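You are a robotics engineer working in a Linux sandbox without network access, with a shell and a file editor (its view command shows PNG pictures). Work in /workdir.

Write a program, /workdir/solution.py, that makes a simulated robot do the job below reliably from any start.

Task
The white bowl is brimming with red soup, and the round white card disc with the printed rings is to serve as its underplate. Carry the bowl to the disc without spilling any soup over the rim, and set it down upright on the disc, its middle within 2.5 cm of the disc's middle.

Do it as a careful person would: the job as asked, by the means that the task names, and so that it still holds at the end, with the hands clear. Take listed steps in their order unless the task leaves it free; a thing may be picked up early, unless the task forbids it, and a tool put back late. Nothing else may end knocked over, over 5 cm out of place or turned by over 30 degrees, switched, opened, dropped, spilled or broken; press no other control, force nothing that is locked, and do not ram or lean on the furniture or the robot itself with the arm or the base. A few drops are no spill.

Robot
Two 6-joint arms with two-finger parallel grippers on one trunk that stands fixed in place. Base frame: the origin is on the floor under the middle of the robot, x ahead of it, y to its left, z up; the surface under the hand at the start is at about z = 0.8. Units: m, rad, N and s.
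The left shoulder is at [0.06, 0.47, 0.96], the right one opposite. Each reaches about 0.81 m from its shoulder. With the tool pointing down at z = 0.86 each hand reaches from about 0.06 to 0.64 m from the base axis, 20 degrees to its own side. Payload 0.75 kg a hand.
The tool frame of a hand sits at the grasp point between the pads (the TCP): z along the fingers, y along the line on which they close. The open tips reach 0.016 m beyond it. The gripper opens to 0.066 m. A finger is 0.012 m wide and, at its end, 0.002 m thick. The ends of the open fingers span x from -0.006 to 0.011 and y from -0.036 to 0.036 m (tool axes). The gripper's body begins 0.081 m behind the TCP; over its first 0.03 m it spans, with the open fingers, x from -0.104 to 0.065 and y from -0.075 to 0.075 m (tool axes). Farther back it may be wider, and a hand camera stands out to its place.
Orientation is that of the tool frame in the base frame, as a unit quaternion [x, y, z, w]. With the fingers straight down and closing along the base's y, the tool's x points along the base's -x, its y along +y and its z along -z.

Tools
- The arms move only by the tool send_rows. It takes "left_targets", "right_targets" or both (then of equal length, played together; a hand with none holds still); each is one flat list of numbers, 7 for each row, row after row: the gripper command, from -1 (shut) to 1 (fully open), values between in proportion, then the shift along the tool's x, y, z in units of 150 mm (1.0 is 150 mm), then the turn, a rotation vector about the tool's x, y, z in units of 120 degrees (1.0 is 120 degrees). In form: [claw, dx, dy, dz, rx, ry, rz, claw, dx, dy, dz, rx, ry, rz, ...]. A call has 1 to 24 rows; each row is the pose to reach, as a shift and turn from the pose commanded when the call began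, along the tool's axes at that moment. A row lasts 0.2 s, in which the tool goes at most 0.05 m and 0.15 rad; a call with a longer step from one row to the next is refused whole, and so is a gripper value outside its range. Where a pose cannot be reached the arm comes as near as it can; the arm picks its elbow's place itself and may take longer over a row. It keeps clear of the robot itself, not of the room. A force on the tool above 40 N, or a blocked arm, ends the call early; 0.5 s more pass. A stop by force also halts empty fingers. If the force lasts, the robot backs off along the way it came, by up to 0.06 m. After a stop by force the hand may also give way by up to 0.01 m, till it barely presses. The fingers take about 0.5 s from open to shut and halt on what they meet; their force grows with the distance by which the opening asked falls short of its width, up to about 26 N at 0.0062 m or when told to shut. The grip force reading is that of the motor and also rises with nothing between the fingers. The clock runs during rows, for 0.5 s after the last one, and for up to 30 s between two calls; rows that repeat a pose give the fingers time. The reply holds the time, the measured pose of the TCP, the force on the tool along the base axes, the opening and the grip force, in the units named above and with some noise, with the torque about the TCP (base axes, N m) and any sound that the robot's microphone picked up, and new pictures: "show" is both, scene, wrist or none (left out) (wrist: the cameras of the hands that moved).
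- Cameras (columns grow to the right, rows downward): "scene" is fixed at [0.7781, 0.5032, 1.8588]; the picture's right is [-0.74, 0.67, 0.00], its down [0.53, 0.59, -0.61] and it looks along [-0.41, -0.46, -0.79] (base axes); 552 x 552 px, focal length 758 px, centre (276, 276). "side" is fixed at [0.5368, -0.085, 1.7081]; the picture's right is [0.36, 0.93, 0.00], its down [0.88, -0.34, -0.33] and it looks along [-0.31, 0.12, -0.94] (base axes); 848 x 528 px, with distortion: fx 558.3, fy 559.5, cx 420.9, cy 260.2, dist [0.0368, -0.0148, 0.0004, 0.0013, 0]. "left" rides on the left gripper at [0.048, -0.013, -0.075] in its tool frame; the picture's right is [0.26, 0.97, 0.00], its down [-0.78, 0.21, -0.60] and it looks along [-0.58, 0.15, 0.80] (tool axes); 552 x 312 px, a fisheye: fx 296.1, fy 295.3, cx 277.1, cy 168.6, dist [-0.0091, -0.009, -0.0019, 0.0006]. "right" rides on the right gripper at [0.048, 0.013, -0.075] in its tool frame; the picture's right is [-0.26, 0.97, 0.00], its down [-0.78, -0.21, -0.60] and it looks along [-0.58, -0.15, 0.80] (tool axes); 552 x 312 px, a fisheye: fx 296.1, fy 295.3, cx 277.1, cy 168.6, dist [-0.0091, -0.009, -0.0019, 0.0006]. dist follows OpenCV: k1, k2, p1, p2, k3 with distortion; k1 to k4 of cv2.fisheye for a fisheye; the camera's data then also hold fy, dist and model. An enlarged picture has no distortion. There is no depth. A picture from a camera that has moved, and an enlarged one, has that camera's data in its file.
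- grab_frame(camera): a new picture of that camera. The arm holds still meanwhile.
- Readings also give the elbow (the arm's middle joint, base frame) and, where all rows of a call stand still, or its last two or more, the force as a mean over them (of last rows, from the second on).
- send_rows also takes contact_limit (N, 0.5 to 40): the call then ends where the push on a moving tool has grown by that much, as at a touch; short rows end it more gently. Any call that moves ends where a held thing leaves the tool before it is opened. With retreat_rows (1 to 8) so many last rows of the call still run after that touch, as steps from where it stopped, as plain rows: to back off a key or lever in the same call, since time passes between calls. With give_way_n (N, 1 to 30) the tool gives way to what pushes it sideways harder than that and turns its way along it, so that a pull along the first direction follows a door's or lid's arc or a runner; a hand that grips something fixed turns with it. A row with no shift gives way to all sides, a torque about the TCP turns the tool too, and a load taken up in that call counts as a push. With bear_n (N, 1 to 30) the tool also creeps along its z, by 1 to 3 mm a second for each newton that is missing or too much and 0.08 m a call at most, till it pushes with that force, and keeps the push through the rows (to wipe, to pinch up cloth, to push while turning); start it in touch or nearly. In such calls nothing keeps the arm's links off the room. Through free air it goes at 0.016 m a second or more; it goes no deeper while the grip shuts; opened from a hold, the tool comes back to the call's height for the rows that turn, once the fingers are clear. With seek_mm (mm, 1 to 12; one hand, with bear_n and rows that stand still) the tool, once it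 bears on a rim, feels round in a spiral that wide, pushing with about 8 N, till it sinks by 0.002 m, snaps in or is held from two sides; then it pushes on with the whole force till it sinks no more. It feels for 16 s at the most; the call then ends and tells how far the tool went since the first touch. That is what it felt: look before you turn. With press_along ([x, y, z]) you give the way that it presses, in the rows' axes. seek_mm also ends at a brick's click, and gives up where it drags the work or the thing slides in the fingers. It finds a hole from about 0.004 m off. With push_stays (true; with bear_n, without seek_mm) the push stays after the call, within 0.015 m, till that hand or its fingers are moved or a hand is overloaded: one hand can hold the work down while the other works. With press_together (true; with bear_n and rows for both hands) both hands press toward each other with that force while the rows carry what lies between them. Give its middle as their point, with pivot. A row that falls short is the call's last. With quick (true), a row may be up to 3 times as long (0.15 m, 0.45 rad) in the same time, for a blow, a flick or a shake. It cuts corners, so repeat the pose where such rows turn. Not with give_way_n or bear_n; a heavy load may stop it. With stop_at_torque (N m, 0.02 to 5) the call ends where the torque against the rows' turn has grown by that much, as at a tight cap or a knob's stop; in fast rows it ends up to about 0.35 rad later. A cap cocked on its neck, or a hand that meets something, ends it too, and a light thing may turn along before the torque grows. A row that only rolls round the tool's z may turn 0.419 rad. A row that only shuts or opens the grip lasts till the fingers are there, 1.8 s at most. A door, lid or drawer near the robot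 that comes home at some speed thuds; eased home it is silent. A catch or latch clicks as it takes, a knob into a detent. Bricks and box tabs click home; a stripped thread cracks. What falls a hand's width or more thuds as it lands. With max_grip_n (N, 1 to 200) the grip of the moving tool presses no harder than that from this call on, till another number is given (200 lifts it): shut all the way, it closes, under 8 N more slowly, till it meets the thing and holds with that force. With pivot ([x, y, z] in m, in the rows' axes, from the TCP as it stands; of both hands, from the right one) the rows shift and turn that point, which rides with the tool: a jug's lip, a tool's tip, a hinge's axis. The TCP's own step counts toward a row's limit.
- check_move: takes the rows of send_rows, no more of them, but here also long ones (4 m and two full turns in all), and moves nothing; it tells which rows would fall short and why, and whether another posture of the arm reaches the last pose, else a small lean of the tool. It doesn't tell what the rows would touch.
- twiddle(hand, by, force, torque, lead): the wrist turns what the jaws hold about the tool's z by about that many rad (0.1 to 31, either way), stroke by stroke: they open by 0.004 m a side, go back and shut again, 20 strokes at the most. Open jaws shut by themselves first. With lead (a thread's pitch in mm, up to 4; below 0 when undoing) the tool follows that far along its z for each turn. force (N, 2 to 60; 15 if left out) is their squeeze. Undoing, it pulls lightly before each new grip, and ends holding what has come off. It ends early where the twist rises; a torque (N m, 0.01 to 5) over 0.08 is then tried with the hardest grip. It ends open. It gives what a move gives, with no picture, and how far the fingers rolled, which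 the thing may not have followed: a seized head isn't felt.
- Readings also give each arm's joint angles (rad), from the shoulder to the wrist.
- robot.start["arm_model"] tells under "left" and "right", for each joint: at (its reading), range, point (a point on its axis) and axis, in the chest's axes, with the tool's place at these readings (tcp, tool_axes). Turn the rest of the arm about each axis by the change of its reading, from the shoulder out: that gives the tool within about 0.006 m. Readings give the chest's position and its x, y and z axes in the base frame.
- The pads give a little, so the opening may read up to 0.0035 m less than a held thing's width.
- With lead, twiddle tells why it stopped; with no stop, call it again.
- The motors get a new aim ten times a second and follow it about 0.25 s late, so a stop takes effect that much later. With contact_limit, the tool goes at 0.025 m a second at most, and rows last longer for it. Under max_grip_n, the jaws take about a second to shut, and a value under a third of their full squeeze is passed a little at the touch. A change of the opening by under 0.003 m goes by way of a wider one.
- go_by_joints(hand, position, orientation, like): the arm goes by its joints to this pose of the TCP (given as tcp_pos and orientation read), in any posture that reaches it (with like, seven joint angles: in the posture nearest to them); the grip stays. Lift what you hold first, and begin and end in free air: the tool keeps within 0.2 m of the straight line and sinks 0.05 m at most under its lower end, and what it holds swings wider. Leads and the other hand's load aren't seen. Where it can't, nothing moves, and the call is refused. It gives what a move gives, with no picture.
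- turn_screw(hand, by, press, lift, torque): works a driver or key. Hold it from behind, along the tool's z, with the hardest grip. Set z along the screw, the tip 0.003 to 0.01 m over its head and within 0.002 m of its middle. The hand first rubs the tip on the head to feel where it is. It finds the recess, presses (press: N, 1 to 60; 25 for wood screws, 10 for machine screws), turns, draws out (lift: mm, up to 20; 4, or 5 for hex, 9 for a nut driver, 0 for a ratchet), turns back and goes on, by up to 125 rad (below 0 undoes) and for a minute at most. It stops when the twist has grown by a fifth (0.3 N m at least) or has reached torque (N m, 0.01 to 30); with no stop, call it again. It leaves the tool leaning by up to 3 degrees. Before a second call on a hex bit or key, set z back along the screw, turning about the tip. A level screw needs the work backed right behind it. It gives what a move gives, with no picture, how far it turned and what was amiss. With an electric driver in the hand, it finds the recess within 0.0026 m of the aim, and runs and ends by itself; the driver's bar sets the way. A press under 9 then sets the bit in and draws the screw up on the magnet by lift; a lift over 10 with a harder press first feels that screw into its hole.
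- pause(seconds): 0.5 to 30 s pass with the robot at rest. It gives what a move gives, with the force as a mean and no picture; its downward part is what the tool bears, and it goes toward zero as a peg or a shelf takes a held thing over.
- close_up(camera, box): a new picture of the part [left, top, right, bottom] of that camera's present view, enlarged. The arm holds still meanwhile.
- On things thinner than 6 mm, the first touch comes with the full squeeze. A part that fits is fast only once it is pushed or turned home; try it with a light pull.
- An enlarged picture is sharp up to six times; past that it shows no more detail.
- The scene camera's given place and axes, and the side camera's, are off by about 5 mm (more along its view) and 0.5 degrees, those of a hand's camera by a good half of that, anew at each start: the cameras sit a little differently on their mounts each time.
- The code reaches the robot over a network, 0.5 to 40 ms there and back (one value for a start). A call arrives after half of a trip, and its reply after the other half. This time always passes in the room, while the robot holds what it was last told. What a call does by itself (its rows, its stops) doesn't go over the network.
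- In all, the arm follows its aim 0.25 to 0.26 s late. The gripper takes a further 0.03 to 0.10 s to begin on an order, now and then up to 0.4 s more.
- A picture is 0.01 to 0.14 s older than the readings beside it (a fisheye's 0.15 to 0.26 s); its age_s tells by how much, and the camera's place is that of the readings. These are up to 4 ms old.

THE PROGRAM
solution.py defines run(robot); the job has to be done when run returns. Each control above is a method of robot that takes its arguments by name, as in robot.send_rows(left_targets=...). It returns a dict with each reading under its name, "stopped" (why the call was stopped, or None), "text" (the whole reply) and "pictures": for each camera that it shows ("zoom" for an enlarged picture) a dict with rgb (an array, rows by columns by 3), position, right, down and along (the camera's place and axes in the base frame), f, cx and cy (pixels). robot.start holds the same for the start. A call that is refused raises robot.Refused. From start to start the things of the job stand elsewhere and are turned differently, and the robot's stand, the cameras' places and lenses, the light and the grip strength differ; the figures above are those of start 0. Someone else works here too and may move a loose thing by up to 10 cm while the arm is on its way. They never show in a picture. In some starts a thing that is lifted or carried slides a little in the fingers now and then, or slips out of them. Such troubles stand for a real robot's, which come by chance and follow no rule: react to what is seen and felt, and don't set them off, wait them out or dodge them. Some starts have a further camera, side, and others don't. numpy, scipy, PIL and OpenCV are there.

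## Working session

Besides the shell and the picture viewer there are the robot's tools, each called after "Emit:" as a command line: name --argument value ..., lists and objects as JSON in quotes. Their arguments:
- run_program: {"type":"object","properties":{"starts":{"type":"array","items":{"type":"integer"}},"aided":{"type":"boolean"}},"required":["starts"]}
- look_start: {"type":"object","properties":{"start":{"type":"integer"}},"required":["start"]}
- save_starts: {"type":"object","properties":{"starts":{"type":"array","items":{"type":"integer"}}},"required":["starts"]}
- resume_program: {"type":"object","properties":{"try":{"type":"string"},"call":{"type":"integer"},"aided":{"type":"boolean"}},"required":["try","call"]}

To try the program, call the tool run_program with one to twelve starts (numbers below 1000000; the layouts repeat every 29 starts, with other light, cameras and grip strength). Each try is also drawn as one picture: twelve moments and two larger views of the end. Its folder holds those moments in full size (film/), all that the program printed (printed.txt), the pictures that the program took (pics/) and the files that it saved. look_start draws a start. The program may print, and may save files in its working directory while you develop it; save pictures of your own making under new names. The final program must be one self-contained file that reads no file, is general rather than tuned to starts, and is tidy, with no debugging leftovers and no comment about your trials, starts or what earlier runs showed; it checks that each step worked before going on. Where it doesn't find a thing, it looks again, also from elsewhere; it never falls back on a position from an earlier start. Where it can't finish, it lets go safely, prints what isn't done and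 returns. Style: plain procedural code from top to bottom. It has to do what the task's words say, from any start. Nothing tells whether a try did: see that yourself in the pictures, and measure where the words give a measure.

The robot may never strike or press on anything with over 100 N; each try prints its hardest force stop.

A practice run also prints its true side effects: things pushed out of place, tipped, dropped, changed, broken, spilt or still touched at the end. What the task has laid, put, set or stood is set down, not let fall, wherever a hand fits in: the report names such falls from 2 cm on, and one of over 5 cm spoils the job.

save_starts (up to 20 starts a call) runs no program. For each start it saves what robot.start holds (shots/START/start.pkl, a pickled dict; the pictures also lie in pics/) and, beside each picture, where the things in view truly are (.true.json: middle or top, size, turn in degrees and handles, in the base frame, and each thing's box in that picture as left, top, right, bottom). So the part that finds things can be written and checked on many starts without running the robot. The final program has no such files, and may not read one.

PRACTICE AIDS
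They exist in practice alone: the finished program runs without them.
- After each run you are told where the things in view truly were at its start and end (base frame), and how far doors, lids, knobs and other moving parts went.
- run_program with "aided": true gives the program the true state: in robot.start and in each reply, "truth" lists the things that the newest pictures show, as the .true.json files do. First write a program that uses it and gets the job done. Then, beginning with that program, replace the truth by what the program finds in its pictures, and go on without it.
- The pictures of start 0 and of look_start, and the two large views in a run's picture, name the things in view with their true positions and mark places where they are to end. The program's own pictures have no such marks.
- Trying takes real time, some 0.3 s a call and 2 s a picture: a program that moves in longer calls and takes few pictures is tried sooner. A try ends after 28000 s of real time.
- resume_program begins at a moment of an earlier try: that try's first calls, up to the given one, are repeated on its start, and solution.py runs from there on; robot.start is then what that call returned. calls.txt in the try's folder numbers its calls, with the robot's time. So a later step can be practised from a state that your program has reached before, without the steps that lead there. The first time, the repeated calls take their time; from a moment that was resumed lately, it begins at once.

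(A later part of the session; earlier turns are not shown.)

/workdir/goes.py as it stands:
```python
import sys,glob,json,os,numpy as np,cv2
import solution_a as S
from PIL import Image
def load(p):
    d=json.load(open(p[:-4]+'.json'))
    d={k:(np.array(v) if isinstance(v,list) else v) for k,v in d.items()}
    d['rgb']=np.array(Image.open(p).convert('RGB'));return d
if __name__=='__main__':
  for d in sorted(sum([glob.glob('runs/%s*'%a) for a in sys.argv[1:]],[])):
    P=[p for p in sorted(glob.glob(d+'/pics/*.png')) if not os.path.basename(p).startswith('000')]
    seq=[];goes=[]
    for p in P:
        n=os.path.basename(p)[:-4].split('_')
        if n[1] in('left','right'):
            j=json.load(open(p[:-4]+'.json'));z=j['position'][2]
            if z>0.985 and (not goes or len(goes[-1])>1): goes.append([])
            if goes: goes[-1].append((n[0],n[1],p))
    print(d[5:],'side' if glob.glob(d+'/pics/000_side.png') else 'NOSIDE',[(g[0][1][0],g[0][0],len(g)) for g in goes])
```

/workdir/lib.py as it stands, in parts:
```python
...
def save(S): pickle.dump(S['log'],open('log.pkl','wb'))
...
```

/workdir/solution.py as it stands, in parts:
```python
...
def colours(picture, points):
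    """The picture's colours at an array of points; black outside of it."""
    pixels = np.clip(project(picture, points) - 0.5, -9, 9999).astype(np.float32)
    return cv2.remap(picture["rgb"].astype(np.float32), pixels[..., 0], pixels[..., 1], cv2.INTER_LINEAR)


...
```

Emit:
run_program --starts '[96,97,98,99,100,101,102,103,104,105,106,107]' --aided false

```text
start 96: the program ran to its end; ended at 105 s after 96 calls; force stops 0; side effects: none; picture: runs/036_start96/film.png
truly, at the start (base frame, m): bead bowl middle [0.344, 0.009, 0.826], turned 161.0 degrees; braiding disc middle [0.545, 0.172, 0.801], turned -134.0 degrees; gift box lid middle [0.545, 0.355, 0.824], turned -86.0 degrees; gift box middle [0.545, 0.355, 0.815], turned -86.0 degrees; dip dish middle [0.655, 0.3, 0.815], turned -90.0 degrees; spray bottle trigger middle [0.342, 0.625, 1.025], turned to -0.0 degrees (shut 0.0, open 20.0); copper wire reel middle [0.64, 0.385, 0.81], turned -90.0 degrees; spray bottle middle [0.305, 0.625, 0.935], turned 180.0 degrees; silver bangle middle [0.545, 0.53, 0.804], turned -90.0 degrees; resin pendant middle [0.613, 0.473, 0.803], turned -30.0 degrees; tweezers middle [0.712, 0.157, 0.803], turned -90.0 degrees
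truly, at the end (base frame, m): bead bowl middle [0.546, 0.17, 0.827], turned -173.0 degrees; braiding disc middle [0.546, 0.172, 0.801], turned -134.0 degrees; spray bottle trigger middle [0.342, 0.625, 1.025], turned to -0.0 degrees (shut 0.0, open 20.0); spray bottle middle [0.305, 0.625, 0.935], turned 180.0 degrees; gift box lid middle [0.545, 0.355, 0.824], turned -86.0 degrees; sponge middle [0.415, 0.625, 0.816]; chasing hammer middle [0.273, -0.697, 0.812], turned 88.0 degrees; steel bench block middle [0.545, -0.47, 0.81], turned -85.0 degrees; gift box middle [0.545, 0.355, 0.815], turned -86.0 degrees; order card middle [0.385, -0.635, 0.8], turned -87.0 degrees; rubber stamp middle [0.54, -0.58, 0.839], turned -10.0 degrees; silver bangle middle [0.545, 0.53, 0.804], turned -90.0 degrees; measuring jug middle [0.335, 0.77, 0.872], turned 110.0 degrees; resin pendant middle [0.613, 0.473, 0.803], turned -30.0 degrees; copper blank middle [0.615, -0.475, 0.801], turned -90.0 degrees; copper wire reel middle [0.64, 0.385, 0.81], turned -90.0 degrees
truly, parts that move: spray bottle trigger turns from 0 (shut) to 20 (open) degrees: -0 at the start, -0 to -0 on the way, -0 at the end; tweezer leg turns from 0 (shut) to 8 (open) degrees: -0 at the start, -0 to -0 on the way, -0 at the end; head pin bag zip turns from 0 (shut) to 80 (open) degrees: -0 at the start, -0 to -0 on the way, -0 at the end; amber bracelet first link turns from 0 (shut) to 100 (open) degrees: -0 at the start, -0 to -0 on the way, -0 at the end; amber bracelet second link turns from 0 (shut) to 100 (open) degrees: -0 at the start, -0 to -0 on the way, -0 at the end
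The bowl stands on the disc, about 2 mm from its middle.

start 97: the program ran to its end; ended at 117 s after 107 calls; force stops 0; side effects: none; picture: runs/036_start97/film.png
truly, at the start (base frame, m): bead bowl middle [0.424, -0.229, 0.826], turned 161.0 degrees; braiding disc middle [0.555, -0.004, 0.801], turned 37.0 degrees; gift box lid middle [0.545, 0.305, 0.824], turned -86.0 degrees; gift box middle [0.545, 0.305, 0.815], turned -86.0 degrees; crimp tube packet middle [0.703, -0.018, 0.804], turned -90.0 degrees; dip dish middle [0.655, 0.25, 0.815], turned -90.0 degrees; crimp bead packet middle [0.695, -0.096, 0.802], turned -90.0 degrees; head pin bag middle [0.731, 0.055, 0.803], turned -90.0 degrees; tweezers middle [0.712, 0.107, 0.803], turned -90.0 degrees; tweezer leg middle [0.723, 0.109, 0.803], turned to -0.0 degrees (shut 0.0, open 8.0); eye pin middle [0.691, -0.148, 0.801], turned -88.0 degrees; eye pin middle [0.693, -0.154, 0.801], turned -87.0 degrees; eye pin middle [0.694, -0.159, 0.801], turned -90.0 degrees
truly, at the end (base frame, m): bead bowl middle [0.553, -0.009, 0.827], turned -173.0 degrees; braiding disc middle [0.556, -0.003, 0.801], turned 37.0 degrees; spray bottle middle [0.305, 0.575, 0.935], turned -180.0 degrees; sponge middle [0.415, 0.575, 0.816]; gift box lid middle [0.545, 0.305, 0.824], turned -86.0 degrees; measuring jug middle [0.335, 0.72, 0.872], turned 110.0 degrees; silver bangle middle [0.545, 0.48, 0.804], turned -90.0 degrees; steel bench block middle [0.545, -0.52, 0.81], turned -85.0 degrees; gift box middle [0.545, 0.305, 0.815], turned -86.0 degrees; chasing hammer middle [0.273, -0.747, 0.812], turned 88.0 degrees; rubber stamp middle [0.54, -0.63, 0.839], turned -10.0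 degrees; resin pendant middle [0.613, 0.423, 0.803], turned -30.0 degrees; order card middle [0.385, -0.685, 0.8], turned -87.0 degrees; silver ring middle [0.615, 0.48, 0.803], turned -90.0 degrees; copper blank middle [0.615, -0.525, 0.801], turned -90.0 degrees; copper wire reel middle [0.64, 0.335, 0.81], turned -90.0 degrees
truly, parts that move: tweezer leg turns from 0 (shut) to 8 (open) degrees: -0 at the start, -0 to -0 on the way, -0 at the end; eye pin bag zip turns from 0 (shut) to 80 (open) degrees: -0 at the start, -0 to -0 on the way, -0 at the end; dark bracelet last link turns from 0 (shut) to 100 (open) degrees: -0 at the start, -0 to -0 on the way, -0 at the end; earring hook turns from 0 (shut) to 80 (open) degrees: 0 at the start, 0 to 0 on the way, 0 at the end
The bowl stands on the disc, about 6 mm from its middle.

start 98: the program ran to its end; ended at 206 s after 201 calls; force stops 0; side effects: none; picture: runs/036_start98/film.png
truly, at the start (base frame, m): bead bowl middle [0.369, -0.291, 0.826], turned -9.0 degrees; braiding disc middle [0.465, 0.094, 0.801], turned -115.0 degrees; gift box lid middle [0.545, 0.305, 0.824], turned -86.0 degrees; gift box middle [0.545, 0.305, 0.815], turned -86.0 degrees; steel bench block middle [0.545, -0.52, 0.81], turned -85.0 degrees; crimp tube packet middle [0.703, -0.018, 0.804], turned -90.0 degrees; crimp bead packet middle [0.695, -0.096, 0.802], turned -90.0 degrees; dip dish middle [0.655, 0.25, 0.815], turned -90.0 degrees; head pin bag middle [0.731, 0.055, 0.803], turned -90.0 degrees; tweezers middle [0.712, 0.107, 0.803], turned -90.0 degrees; tweezer leg middle [0.723, 0.109, 0.803], turned to -0.0 degrees (shut 0.0, open 8.0); drop earring middle [0.72, -0.071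, 0.806], turned -90.0 degrees; toggle bar middle [0.731, -0.101, 0.802], turned -90.0 degrees
truly, at the end (base frame, m): bead bowl middle [0.468, 0.096, 0.827], turned 36.0 degrees; braiding disc middle [0.468, 0.092, 0.801], turned -115.0 degrees; spray bottle middle [0.305, 0.575, 0.935], turned 180.0 degrees; sponge middle [0.415, 0.575, 0.816]; gift box lid middle [0.545, 0.305, 0.824], turned -86.0 degrees; measuring jug middle [0.335, 0.72, 0.872], turned 110.0 degrees; silver bangle middle [0.545, 0.48, 0.804], turned -90.0 degrees; steel bench block middle [0.545, -0.52, 0.81], turned -85.0 degrees; gift box middle [0.545, 0.305, 0.815], turned -86.0 degrees; chasing hammer middle [0.273, -0.747, 0.812], turned 88.0 degrees; order card middle [0.385, -0.685, 0.8], turned -87.0 degrees; rubber stamp middle [0.54, -0.63, 0.839], turned -10.0 degrees; resin pendant middle [0.613, 0.423, 0.803], turned -30.0 degrees; silver ring middle [0.615, 0.48, 0.803], turned -90.0 degrees; copper blank middle [0.615, -0.525, 0.801], turned -90.0 degrees; copper wire reel middle [0.64, 0.335, 0.81], turned -90.0 degrees
truly, parts that move: tweezer leg turns from 0 (shut) to 8 (open) degrees: -0 at the start, -0 to -0 on the way, -0 at the end; spray bottle trigger turns from 0 (shut) to 20 (open) degrees: -0 at the start, -0 to -0 on the way, -0 at the end; eye pin bag zip turns from 0 (shut) to 80 (open) degrees: -0 at the start, -0 to -0 on the way, -0 at the end; dark bracelet last link turns from 0 (shut) to 100 (open) degrees: -0 at the start, -0 to -0 on the way, -0 at the end; head pin bag zip turns from 0 (shut) to 80 (open) degrees: -0 at the start, -0 to -0 on the way, -0 at the end; amber bracelet first link turns from 0 (shut) to 100 (open) degrees: -0 at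 the start, -0 to -0 on the way, -0 at the end
The bowl stands on the disc, about 4 mm from its middle.

start 99: the program ran to its end; ended at 113 s after 102 calls; force stops 0; side effects: none; picture: runs/036_start99/film.png
truly, at the start (base frame, m): bead bowl middle [0.38, 0.018, 0.826], turned -172.0 degrees; braiding disc middle [0.59, 0.157, 0.801], turned 36.0 degrees; gift box lid middle [0.545, 0.355, 0.824], turned -86.0 degrees; gift box middle [0.545, 0.355, 0.815], turned -86.0 degrees; dip dish middle [0.655, 0.3, 0.815], turned -90.0 degrees; copper wire reel middle [0.64, 0.385, 0.81], turned -90.0 degrees; spray bottle trigger middle [0.342, 0.625, 1.025], turned to -0.0 degrees (shut 0.0, open 20.0); resin pendant middle [0.613, 0.473, 0.803], turned -30.0 degrees; tweezers middle [0.712, 0.157, 0.803], turned -90.0 degrees; silver bangle middle [0.545, 0.53, 0.804], turned -90.0 degrees; spray bottle middle [0.305, 0.625, 0.935], turned 180.0 degrees; tweezer leg middle [0.723, 0.159, 0.803], turned to -0.0 degrees (shut 0.0, open 8.0)
truly, at the end (base frame, m): bead bowl middle [0.592, 0.157, 0.827], turned -142.0 degrees; braiding disc middle [0.592, 0.156, 0.801], turned 36.0 degrees; spray bottle trigger middle [0.342, 0.625, 1.025], turned to -0.0 degrees (shut 0.0, open 20.0); spray bottle middle [0.305, 0.625, 0.935], turned 180.0 degrees; gift box lid middle [0.545, 0.355, 0.824], turned -86.0 degrees; sponge middle [0.415, 0.625, 0.816]; chasing hammer middle [0.273, -0.697, 0.812], turned 88.0 degrees; steel bench block middle [0.545, -0.47, 0.81], turned -85.0 degrees; gift box middle [0.545, 0.355, 0.815], turned -86.0 degrees; order card middle [0.385, -0.635, 0.8], turned -87.0 degrees; rubber stamp middle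 [0.54, -0.58, 0.839], turned -10.0 degrees; silver bangle middle [0.545, 0.53, 0.804], turned -90.0 degrees; measuring jug middle [0.335, 0.77, 0.872], turned 110.0 degrees; resin pendant middle [0.613, 0.473, 0.803], turned -30.0 degrees; copper blank middle [0.615, -0.475, 0.801], turned -90.0 degrees; silver ring middle [0.615, 0.53, 0.803], turned -90.0 degrees
truly, parts that move: spray bottle trigger turns from 0 (shut) to 20 (open) degrees: -0 at the start, -0 to -0 on the way, -0 at the end; tweezer leg turns from 0 (shut) to 8 (open) degrees: -0 at the start, -0 to -0 on the way, -0 at the end; head pin bag zip turns from 0 (shut) to 80 (open) degrees: -0 at the start, -0 to -0 on the way, -0 at the end; amber bracelet first link turns from 0 (shut) to 100 (open) degrees: -0 at the start, -0 to -0 on the way, -0 at the end; amber bracelet second link turns from 0 (shut) to 100 (open) degrees: -0 at the start, -0 to -0 on the way, -0 at the end
The bowl stands on the disc, about 2 mm from its middle.

start 100: the program ran to its end; ended at 94 s after 83 calls; force stops 0; side effects: none; picture: runs/036_start100/film.png
truly, at the start (base frame, m): bead bowl middle [0.326, -0.038, 0.826], turned 26.0 degrees; braiding disc middle [0.48, 0.032, 0.801], turned -118.0 degrees; gift box lid middle [0.545, 0.355, 0.824], turned -86.0 degrees; gift box middle [0.545, 0.355, 0.815], turned -86.0 degrees; dip dish middle [0.655, 0.3, 0.815], turned -90.0 degrees; crimp bead packet middle [0.695, -0.046, 0.802], turned -90.0 degrees
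truly, at the end (base frame, m): bead bowl middle [0.481, 0.033, 0.827], turned 43.0 degrees; braiding disc middle [0.482, 0.031, 0.801], turned -117.0 degrees; spray bottle middle [0.305, 0.625, 0.935], turned 180.0 degrees; gift box lid middle [0.545, 0.355, 0.824], turned -86.0 degrees; chasing hammer middle [0.273, -0.697, 0.812], turned 88.0 degrees; steel bench block middle [0.545, -0.47, 0.81], turned -85.0 degrees; gift box middle [0.545, 0.355, 0.815], turned -86.0 degrees; order card middle [0.385, -0.635, 0.8], turned -87.0 degrees; rubber stamp middle [0.54, -0.58, 0.839], turned -10.0 degrees; copper blank middle [0.615, -0.475, 0.801], turned -90.0 degrees; copper wire reel middle [0.64, 0.385, 0.81], turned -90.0 degrees
truly, parts that move: spray bottle trigger turns from 0 (shut) to 20 (open) degrees: -0 at the start, -0 to -0 on the way, -0 at the end; tweezer leg turns from 0 (shut) to 8 (open) degrees: -0 at the start, -0 to -0 on the way, -0 at the end
The bowl stands on the disc, about 0 mm from its middle.

start 101: the program ran to its end; ended at 112 s after 104 calls; force stops 0; side effects: none; picture: runs/036_start101/film.png
truly, at the start (base frame, m): bead bowl middle [0.455, -0.067, 0.826], turned 11.0 degrees; braiding disc middle [0.571, 0.071, 0.801], turned 52.0 degrees; gift box lid middle [0.595, 0.355, 0.824], turned -86.0 degrees; gift box middle [0.595, 0.355, 0.815], turned -86.0 degrees
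truly, at the end (base frame, m): bead bowl middle [0.572, 0.071, 0.827], turned 32.0 degrees; braiding disc middle [0.573, 0.069, 0.801], turned 52.0 degrees; spray bottle middle [0.355, 0.625, 0.935], turned 180.0 degrees; chasing hammer middle [0.323, -0.697, 0.812], turned 88.0 degrees; order card middle [0.435, -0.635, 0.8], turned -87.0 degrees; gift box lid middle [0.595, 0.355, 0.824], turned -86.0 degrees; steel bench block middle [0.595, -0.47, 0.81], turned -85.0 degrees; gift box middle [0.595, 0.355, 0.815], turned -86.0 degrees; rubber stamp middle [0.59, -0.58, 0.839], turned -10.0 degrees; resin pendant middle [0.663, 0.473, 0.803], turned -30.0 degrees
truly, parts that move: spray bottle trigger turns from 0 (shut) to 20 (open) degrees: -0 at the start, -0 to -0 on the way, -0 at the end; tweezer leg turns from 0 (shut) to 8 (open) degrees: -0 at the start, -0 to -0 on the way, -0 at the end; dark bracelet last link turns from 0 (shut) to 100 (open) degrees: -0 at the start, -0 to -0 on the way, -0 at the end; eye pin bag zip turns from 0 (shut) to 80 (open) degrees: -0 at the start, -0 to -0 on the way, -0 at the end; head pin bag zip turns from 0 (shut) to 80 (open) degrees: -0 at the start, -0 to -0 on the way, -0 at the end
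The bowl stands on the disc, about 1 mm from its middle.

start 102: the program ran to its end; ended at 120 s after 110 calls; force stops 0; side effects: none; picture: runs/036_start102/film.png
truly, at the start (base frame, m): bead bowl middle [0.366, -0.117, 0.826], turned 80.0 degrees; braiding disc middle [0.507, 0.1, 0.801], turned 82.0 degrees; gift box lid middle [0.545, 0.355, 0.824], turned -86.0 degrees; gift box middle [0.545, 0.355, 0.815], turned -86.0 degrees; dip dish middle [0.655, 0.3, 0.815], turned -90.0 degrees; copper wire reel middle [0.64, 0.385, 0.81], turned -90.0 degrees; tweezers middle [0.712, 0.157, 0.803], turned -90.0 degrees; tweezer leg middle [0.723, 0.159, 0.803], turned to -0.0 degrees (shut 0.0, open 8.0); crimp tube packet middle [0.703, 0.032, 0.804], turned -90.0 degrees; head pin bag middle [0.731, 0.105, 0.803], turned -90.0 degrees; resin pendant middle [0.613, 0.473, 0.803], turned -30.0 degrees; crimp bead packet middle [0.695, -0.046, 0.802], turned -90.0 degrees; head pin bag zip middle [0.764, 0.101, 0.803], turned to -0.0 degrees (shut 0.0, open 80.0); drop earring middle [0.72, -0.021, 0.806], turned -90.0 degrees
truly, at the end (base frame, m): bead bowl middle [0.507, 0.095, 0.827], turned 106.0 degrees; braiding disc middle [0.508, 0.099, 0.801], turned 82.0 degrees; spray bottle middle [0.305, 0.625, 0.935], turned 180.0 degrees; gift box lid middle [0.545, 0.355, 0.824], turned -86.0 degrees; chasing hammer middle [0.273, -0.697, 0.812], turned 88.0 degrees; steel bench block middle [0.545, -0.47, 0.81], turned -85.0 degrees; gift box middle [0.545, 0.355, 0.815], turned -86.0 degrees; order card middle [0.385, -0.635, 0.8], turned -87.0 degrees; rubber stamp middle [0.54, -0.58, 0.839], turned -10.0 degrees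; measuring jug middle [0.335, 0.77, 0.872], turned 110.0 degrees; copper blank middle [0.615, -0.475, 0.801], turned -90.0 degrees; silver ring middle [0.615, 0.53, 0.803], turned -90.0 degrees; copper wire reel middle [0.64, 0.385, 0.81], turned -90.0 degrees
truly, parts that move: tweezer leg turns from 0 (shut) to 8 (open) degrees: -0 at the start, -0 to -0 on the way, -0 at the end; head pin bag zip turns from 0 (shut) to 80 (open) degrees: -0 at the start, -0 to -0 on the way, -0 at the end; eye pin bag zip turns from 0 (shut) to 80 (open) degrees: -0 at the start, -0 to -0 on the way, -0 at the end; dark bracelet last link turns from 0 (shut) to 100 (open) degrees: -0 at the start, -0 to -0 on the way, -0 at the end; amber bracelet first link turns from 0 (shut) to 100 (open) degrees: -0 at the start, -0 to -0 on the way, -0 at the end
The bowl stands on the disc, about 4 mm from its middle.

start 103: the program ran to its end; ended at 101 s after 84 calls; force stops 0; side effects: none; picture: runs/036_start103/film.png
truly, at the start (base frame, m): bead bowl middle [0.487, -0.023, 0.826], turned -26.0 degrees; braiding disc middle [0.542, 0.008, 0.801], turned -177.0 degrees; gift box lid middle [0.595, 0.305, 0.824], turned -86.0 degrees; gift box middle [0.595, 0.305, 0.815], turned -86.0 degrees; dip dish middle [0.705, 0.25, 0.815], turned -90.0 degrees; copper wire reel middle [0.69, 0.335, 0.81], turned -90.0 degrees; spray bottle middle [0.355, 0.575, 0.935], turned -180.0 degrees; silver bangle middle [0.595, 0.48, 0.804], turned -90.0 degrees; resin pendant middle [0.663, 0.423, 0.803], turned -30.0 degrees; sponge middle [0.465, 0.575, 0.816]; silver ring middle [0.665, 0.48, 0.803], turned -90.0 degrees; tweezers middle [0.762, 0.107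, 0.803], turned -90.0 degrees; tweezer leg middle [0.773, 0.109, 0.803], turned to -0.0 degrees (shut 0.0, open 8.0); head pin middle [0.763, 0.062, 0.803], turned -90.0 degrees; head pin middle [0.765, 0.057, 0.803], turned -90.0 degrees; head pin middle [0.765, 0.054, 0.803], turned -90.0 degrees
truly, at the end (base frame, m): bead bowl middle [0.539, 0.002, 0.827], turned -22.0 degrees; braiding disc middle [0.544, 0.004, 0.801], turned -179.0 degrees; sponge middle [0.465, 0.575, 0.816]; chasing hammer middle [0.323, -0.747, 0.812], turned 88.0 degrees; gift box lid middle [0.595, 0.305, 0.824], turned -86.0 degrees; silver bangle middle [0.595, 0.48, 0.804], turned -90.0 degrees; steel bench block middle [0.595, -0.52, 0.81], turned -85.0 degrees; gift box middle [0.595, 0.305, 0.815], turned -86.0 degrees; order card middle [0.435, -0.685, 0.8], turned -87.0 degrees; rubber stamp middle [0.59, -0.63, 0.839], turned -10.0 degrees; resin pendant middle [0.663, 0.423, 0.803], turned -30.0 degrees
truly, parts that move: tweezer leg turns from 0 (shut) to 8 (open) degrees: -0 at the start, -0 to -0 on the way, -0 at the end
The bowl stands on the disc, about 7 mm from its middle.

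start 104: the program ran to its end; ended at 260 s after 232 calls; force stops 7, the hardest at 40 N; side effects: none; picture: runs/036_start104/film.png
truly, at the start (base frame, m): bead bowl middle [0.518, -0.089, 0.826], turned -76.0 degrees; braiding disc middle [0.629, 0.045, 0.801], turned -89.0 degrees; gift box lid middle [0.595, 0.305, 0.824], turned -86.0 degrees; gift box middle [0.595, 0.305, 0.815], turned -86.0 degrees; dip dish middle [0.705, 0.25, 0.815], turned -90.0 degrees; copper wire reel middle [0.69, 0.335, 0.81], turned -90.0 degrees; spray bottle middle [0.355, 0.575, 0.935], turned -180.0 degrees; silver bangle middle [0.595, 0.48, 0.804], turned -90.0 degrees; tweezers middle [0.762, 0.107, 0.803], turned -90.0 degrees; tweezer leg middle [0.773, 0.109, 0.803], turned to -0.0 degrees (shut 0.0, open 8.0); head pin middle [0.763, 0.062, 0.803], turned -90.0 degrees; head pin middle [0.765, 0.057, 0.803], turned -90.0 degrees; head pin middle [0.765, 0.054, 0.803], turned -90.0 degrees; sponge middle [0.465, 0.575, 0.816]
truly, at the end (base frame, m): bead bowl middle [0.631, 0.044, 0.827], turned -45.0 degrees; braiding disc middle [0.614, 0.057, 0.801], turned -88.0 degrees; chasing hammer middle [0.323, -0.747, 0.812], turned 88.0 degrees; gift box lid middle [0.595, 0.305, 0.824], turned -86.0 degrees; steel bench block middle [0.595, -0.52, 0.81], turned -85.0 degrees; gift box middle [0.595, 0.305, 0.815], turned -86.0 degrees; order card middle [0.435, -0.685, 0.8], turned -87.0 degrees; resin pendant middle [0.663, 0.423, 0.803], turned -30.0 degrees
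truly, parts that move: tweezer leg turns from 0 (shut) to 8 (open) degrees: -0 at the start, -0 to -0 on the way, -0 at the end; eye pin bag zip turns from 0 (shut) to 80 (open) degrees: -0 at the start, -0 to -0 on the way, -0 at the end; dark bracelet last link turns from 0 (shut) to 100 (open) degrees: -0 at the start, -0 to -0 on the way, -0 at the end; earring hook turns from 0 (shut) to 80 (open) degrees: 0 at the start, 0 to 0 on the way, 0 at the end; dark bracelet tenth link turns from 0 (shut) to 100 (open) degrees: -0 at the start, -0 to -0 on the way, -0 at the end; head pin bag zip turns from 0 (shut) to 80 (open) degrees: -0 at the start, -0 to -0 on the way, -0 at the end; amber bracelet first link turns from 0 (shut) to 100 (open) degrees: -0 at the start, -0 to -0 on the way, -0 at the end
The bowl stands on the disc, about 0 mm from its middle.

start 105: the program ran to its end; ended at 103 s after 91 calls; force stops 0; side effects: none; picture: runs/036_start105/film.png
truly, at the start (base frame, m): bead bowl middle [0.362, 0.019, 0.826], turned 113.0 degrees; braiding disc middle [0.557, 0.131, 0.801], turned -76.0 degrees; gift box lid middle [0.595, 0.355, 0.824], turned -86.0 degrees; gift box middle [0.595, 0.355, 0.815], turned -86.0 degrees; spray bottle trigger middle [0.392, 0.625, 1.025], turned to -0.0 degrees (shut 0.0, open 20.0); dip dish middle [0.705, 0.3, 0.815], turned -90.0 degrees; copper wire reel middle [0.69, 0.385, 0.81], turned -90.0 degrees; spray bottle middle [0.355, 0.625, 0.935], turned 180.0 degrees; crimp bead packet middle [0.745, -0.046, 0.802], turned -90.0 degrees
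truly, at the end (base frame, m): bead bowl middle [0.562, 0.13, 0.827], turned 144.0 degrees; braiding disc middle [0.56, 0.129, 0.801], turned -75.0 degrees; spray bottle trigger middle [0.392, 0.625, 1.025], turned to -0.0 degrees (shut 0.0, open 20.0); spray bottle middle [0.355, 0.625, 0.935], turned 180.0 degrees; chasing hammer middle [0.323, -0.697, 0.812], turned 88.0 degrees; sponge middle [0.465, 0.625, 0.816]; order card middle [0.435, -0.635, 0.8], turned -87.0 degrees; gift box lid middle [0.595, 0.355, 0.824], turned -86.0 degrees; steel bench block middle [0.595, -0.47, 0.81], turned -85.0 degrees; gift box middle [0.595, 0.355, 0.815], turned -86.0 degrees; silver bangle middle [0.595, 0.53, 0.804], turned -90.0 degrees; rubber stamp middle [0.59, -0.58, 0.839], turned -10.0 degrees; measuring jug middle [0.385, 0.77, 0.872], turned 110.0 degrees
truly, parts that move: spray bottle trigger turns from 0 (shut) to 20 (open) degrees: -0 at the start, -0 to -0 on the way, -0 at the end; tweezer leg turns from 0 (shut) to 8 (open) degrees: -0 at the start, -0 to -0 on the way, -0 at the end; head pin bag zip turns from 0 (shut) to 80 (open) degrees: -0 at the start, -0 to -0 on the way, -0 at the end
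The bowl stands on the disc, about 3 mm from its middle.

start 106: the program ran to its end; ended at 117 s after 110 calls; force stops 0; side effects: none; picture: runs/036_start106/film.png
truly, at the start (base frame, m): bead bowl middle [0.322, -0.203, 0.826], turned -87.0 degrees; braiding disc middle [0.502, 0.033, 0.801], turned -71.0 degrees; gift box lid middle [0.545, 0.305, 0.824], turned -86.0 degrees; gift box middle [0.545, 0.305, 0.815], turned -86.0 degrees; dip dish middle [0.655, 0.25, 0.815], turned -90.0 degrees; copper wire reel middle [0.64, 0.335, 0.81], turned -90.0 degrees; tweezers middle [0.712, 0.107, 0.803], turned -90.0 degrees; crimp tube packet middle [0.703, -0.018, 0.804], turned -90.0 degrees; tweezer leg middle [0.723, 0.109, 0.803], turned to -0.0 degrees (shut 0.0, open 8.0); head pin bag middle [0.731, 0.055, 0.803], turned -90.0 degrees; steel bench block middle [0.545, -0.52, 0.81], turned -85.0 degrees
truly, at the end (base frame, m): bead bowl middle [0.507, 0.037, 0.827], turned -87.0 degrees; braiding disc middle [0.505, 0.035, 0.801], turned -71.0 degrees; spray bottle trigger middle [0.342, 0.575, 1.025], turned to -0.0 degrees (shut 0.0, open 20.0); spray bottle middle [0.305, 0.575, 0.935], turned 180.0 degrees; sponge middle [0.415, 0.575, 0.816]; measuring jug middle [0.335, 0.72, 0.872], turned 110.0 degrees; gift box lid middle [0.545, 0.305, 0.824], turned -86.0 degrees; silver bangle middle [0.545, 0.48, 0.804], turned -90.0 degrees; steel bench block middle [0.545, -0.52, 0.81], turned -85.0 degrees; gift box middle [0.545, 0.305, 0.815], turned -86.0 degrees; chasing hammer middle [0.273, -0.747, 0.812], turned 88.0 degrees; order card middle [0.385, -0.685, 0.8], turned -87.0 degrees; rubber stamp middle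 [0.54, -0.63, 0.839], turned -10.0 degrees; resin pendant middle [0.613, 0.423, 0.803], turned -30.0 degrees; silver ring middle [0.615, 0.48, 0.803], turned -90.0 degrees; copper blank middle [0.615, -0.525, 0.801], turned -90.0 degrees
truly, parts that move: tweezer leg turns from 0 (shut) to 8 (open) degrees: -0 at the start, -0 to -0 on the way, -0 at the end; spray bottle trigger turns from 0 (shut) to 20 (open) degrees: -0 at the start, -0 to -0 on the way, -0 at the end; eye pin bag zip turns from 0 (shut) to 80 (open) degrees: -0 at the start, -0 to -0 on the way, -0 at the end; dark bracelet last link turns from 0 (shut) to 100 (open) degrees: -0 at the start, -0 to -0 on the way, -0 at the end; head pin bag zip turns from 0 (shut) to 80 (open) degrees: -0 at the start, -0 to -0 on the way, -0 at the end
The bowl stands on the disc, about 6 mm from its middle.

start 107: the program ran to its end; ended at 122 s after 113 calls; force stops 0; side effects: none; picture: runs/036_start107/film.png
truly, at the start (base frame, m): bead bowl middle [0.354, -0.295, 0.826], turned 61.0 degrees; braiding disc middle [0.491, 0.047, 0.801], turned 92.0 degrees; steel bench block middle [0.545, -0.52, 0.81], turned -85.0 degrees; copper blank middle [0.615, -0.525, 0.801], turned -90.0 degrees; gift box lid middle [0.545, 0.305, 0.824], turned -86.0 degrees; leather tag middle [0.662, -0.474, 0.801], turned -96.0 degrees; gift box middle [0.545, 0.305, 0.815], turned -86.0 degrees; rubber stamp middle [0.54, -0.63, 0.839], turned -10.0 degrees
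truly, at the end (base frame, m): bead bowl middle [0.489, 0.044, 0.827], turned 75.0 degrees; braiding disc middle [0.493, 0.049, 0.801], turned 92.0 degrees; spray bottle trigger middle [0.342, 0.575, 1.025], turned to -0.0 degrees (shut 0.0, open 20.0); spray bottle middle [0.305, 0.575, 0.935], turned 180.0 degrees; sponge middle [0.415, 0.575, 0.816]; gift box lid middle [0.545, 0.305, 0.824], turned -86.0 degrees; measuring jug middle [0.335, 0.72, 0.872], turned 110.0 degrees; silver bangle middle [0.545, 0.48, 0.804], turned -90.0 degrees; steel bench block middle [0.545, -0.52, 0.81], turned -85.0 degrees; gift box middle [0.545, 0.305, 0.815], turned -86.0 degrees; chasing hammer middle [0.273, -0.747, 0.812], turned 88.0 degrees; order card middle [0.385, -0.685, 0.8], turned -87.0 degrees; rubber stamp middle [0.54, -0.63, 0.839], turned -10.0 degrees; resin pendant middle [0.613, 0.423, 0.803], turned -30.0 degrees; silver ring middle [0.615, 0.48, 0.803], turned -90.0 degrees; copper blank middle [0.615, -0.525, 0.801], turned -90.0 degrees
truly, parts that move: spray bottle trigger turns from 0 (shut) to 20 (open) degrees: -0 at the start, -0 to -0 on the way, -0 at the end; eye pin bag zip turns from 0 (shut) to 80 (open) degrees: -0 at the start, -0 to -0 on the way, -0 at the end; dark bracelet last link turns from 0 (shut) to 100 (open) degrees: -0 at the start, -0 to -0 on the way, -0 at the end; earring hook turns from 0 (shut) to 80 (open) degrees: 0 at the start, 0 to 0 on the way, 0 at the end; tweezer leg turns from 0 (shut) to 8 (open) degrees: -0 at the start, -0 to -0 on the way, -0 at the end; head pin bag zip turns from 0 (shut) to 80 (open) degrees: -0 at the start, -0 to -0 on the way, -0 at the end
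The bowl stands on the disc, about 4 mm from its middle.
```

```bash
cd /workdir; python3 goes.py 036 | cut -c5-; python3 seat3.py 036_start104 036_start98 036_start103| tr -s ' ' | tr -d '\n' | sed 's/036_start/\n/g'; echo; grep -n -i -E "stop|force" runs/036_start104/calls.txt | head; python3 - <<'E'
import glob,os,numpy as np,json
from goes import load
from PIL import Image,ImageDraw
import solution as S
d='runs/036_start104'
T=[]
for cam in('scene','side'):
    ps=sorted(glob.glob(d+'/pics/*_%s.png'%cam));ps=ps[-10:-1:2]+ps[-1:]
    for p in ps:
        P=load(p);pts=np.stack(np.broadcast_arrays(np.linspace(.5,.74,230)[:,None],np.linspace(-.07,.17,230)[None],0.802),-1)
        t=Image.fromarray(S.colours(P,pts).clip(0,255).astype(np.uint8));ImageDraw.Draw(t).text((3,3),os.path.basename(p),fill='blue');T.append(t)
im=Image.new('RGB',(6*230,460))
for i,t in enumerate(T): im.paste(t,(i%6*230,i//6*230))
im.save('v/s104.png')
E
```

```text
start100 side [('l', '009', 17)]
start101 side [('l', '010', 24)]
start102 side [('l', '010', 24)]
start103 side [('l', '009', 19)]
start104 side [('r', '009', 17), ('l', '094', 35)]
start105 side [('l', '009', 19)]
start106 side [('r', '008', 23)]
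start107 side [('r', '009', 23)]
start96 side [('l', '009', 20)]
start97 side [('r', '009', 22)]
start98 side [('r', '009', 30), ('l', '136', 19)]
start99 side [('l', '009', 22)]

103  l009: 0 -1 -0 1 2 6 5 4 12 15 13 6 4 0 0 -0
104  r009: 1 1 2 5 5 7 10 6 9 7 4 1 2 2  l094: 1 3 6 5 10 5 7 7 5 7 5 1 1 2 2 2 1 2 2 2 2 2 3 2 3 5 22 10 4 4 4 4
98  r009: 0 1 3 6 9 7 8 9 8 8 8 9 7 7 8 4 4 4 1 1 1 1 2 2 2 2 2  l136: -2 -2 -1 -1 2 4 5 10 8 9 9 9 4 -0 -1 -1
```

View /workdir/v/s104.png

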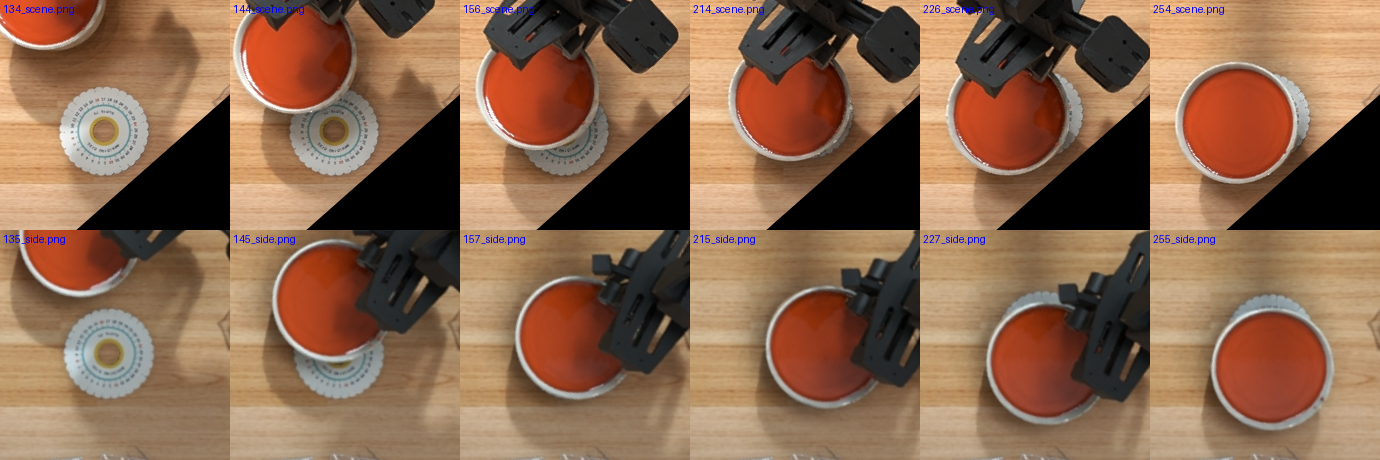

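```bash
cd /workdir; ls; wc -l main.py job.py solution.py; cat mk.py
```

```text
an1.py
cal.py
chk.py
ctl.py
det.py
dev.py
e1.py
e10.py
e11.py
e12.py
e13.py
e2.py
e3.py
e4.py
e5.py
e6.py
e7.py
e8.py
e9.py
emu.py
ends.py
ev.py
final_a.py
final_b.py
fol.pkl
fol.py
fol2.py
goes.py
hs.py
job.py
job_023.py
job_a.py
job_old.py
lib.py
main.py
main_023.py
main_a.py
main_old.py
mk.py
mkres.py
mont.py
path.py
path2.py
pics
pm.py
prof.py
runs
seat.py
seat2.py
seat3.py
shots
sm.py
solution.py
solution_a.py
solution_b.py
solution_dev_023.py
start0
summ.py
t1.py
t2.py
t20.py
t3.py
t4.py
t5.py
t6.py
t7.py
t8.py
t9.py
truth.pkl
v
vis.py
vis0.py
  435 main.py
  331 job.py
  748 solution.py
 1514 total
import sys,re
s=open('main.py').read()+open('job.py').read()
if sys.argv[1]=='final': s=''.join(l for l in s.splitlines(True) if '#DEV' not in l)
else: s+='\n'+open('dev.py').read()+'\n'+'\n'.join(sys.argv[2:])+'\n'
open('solution.py','w').write(s)
```

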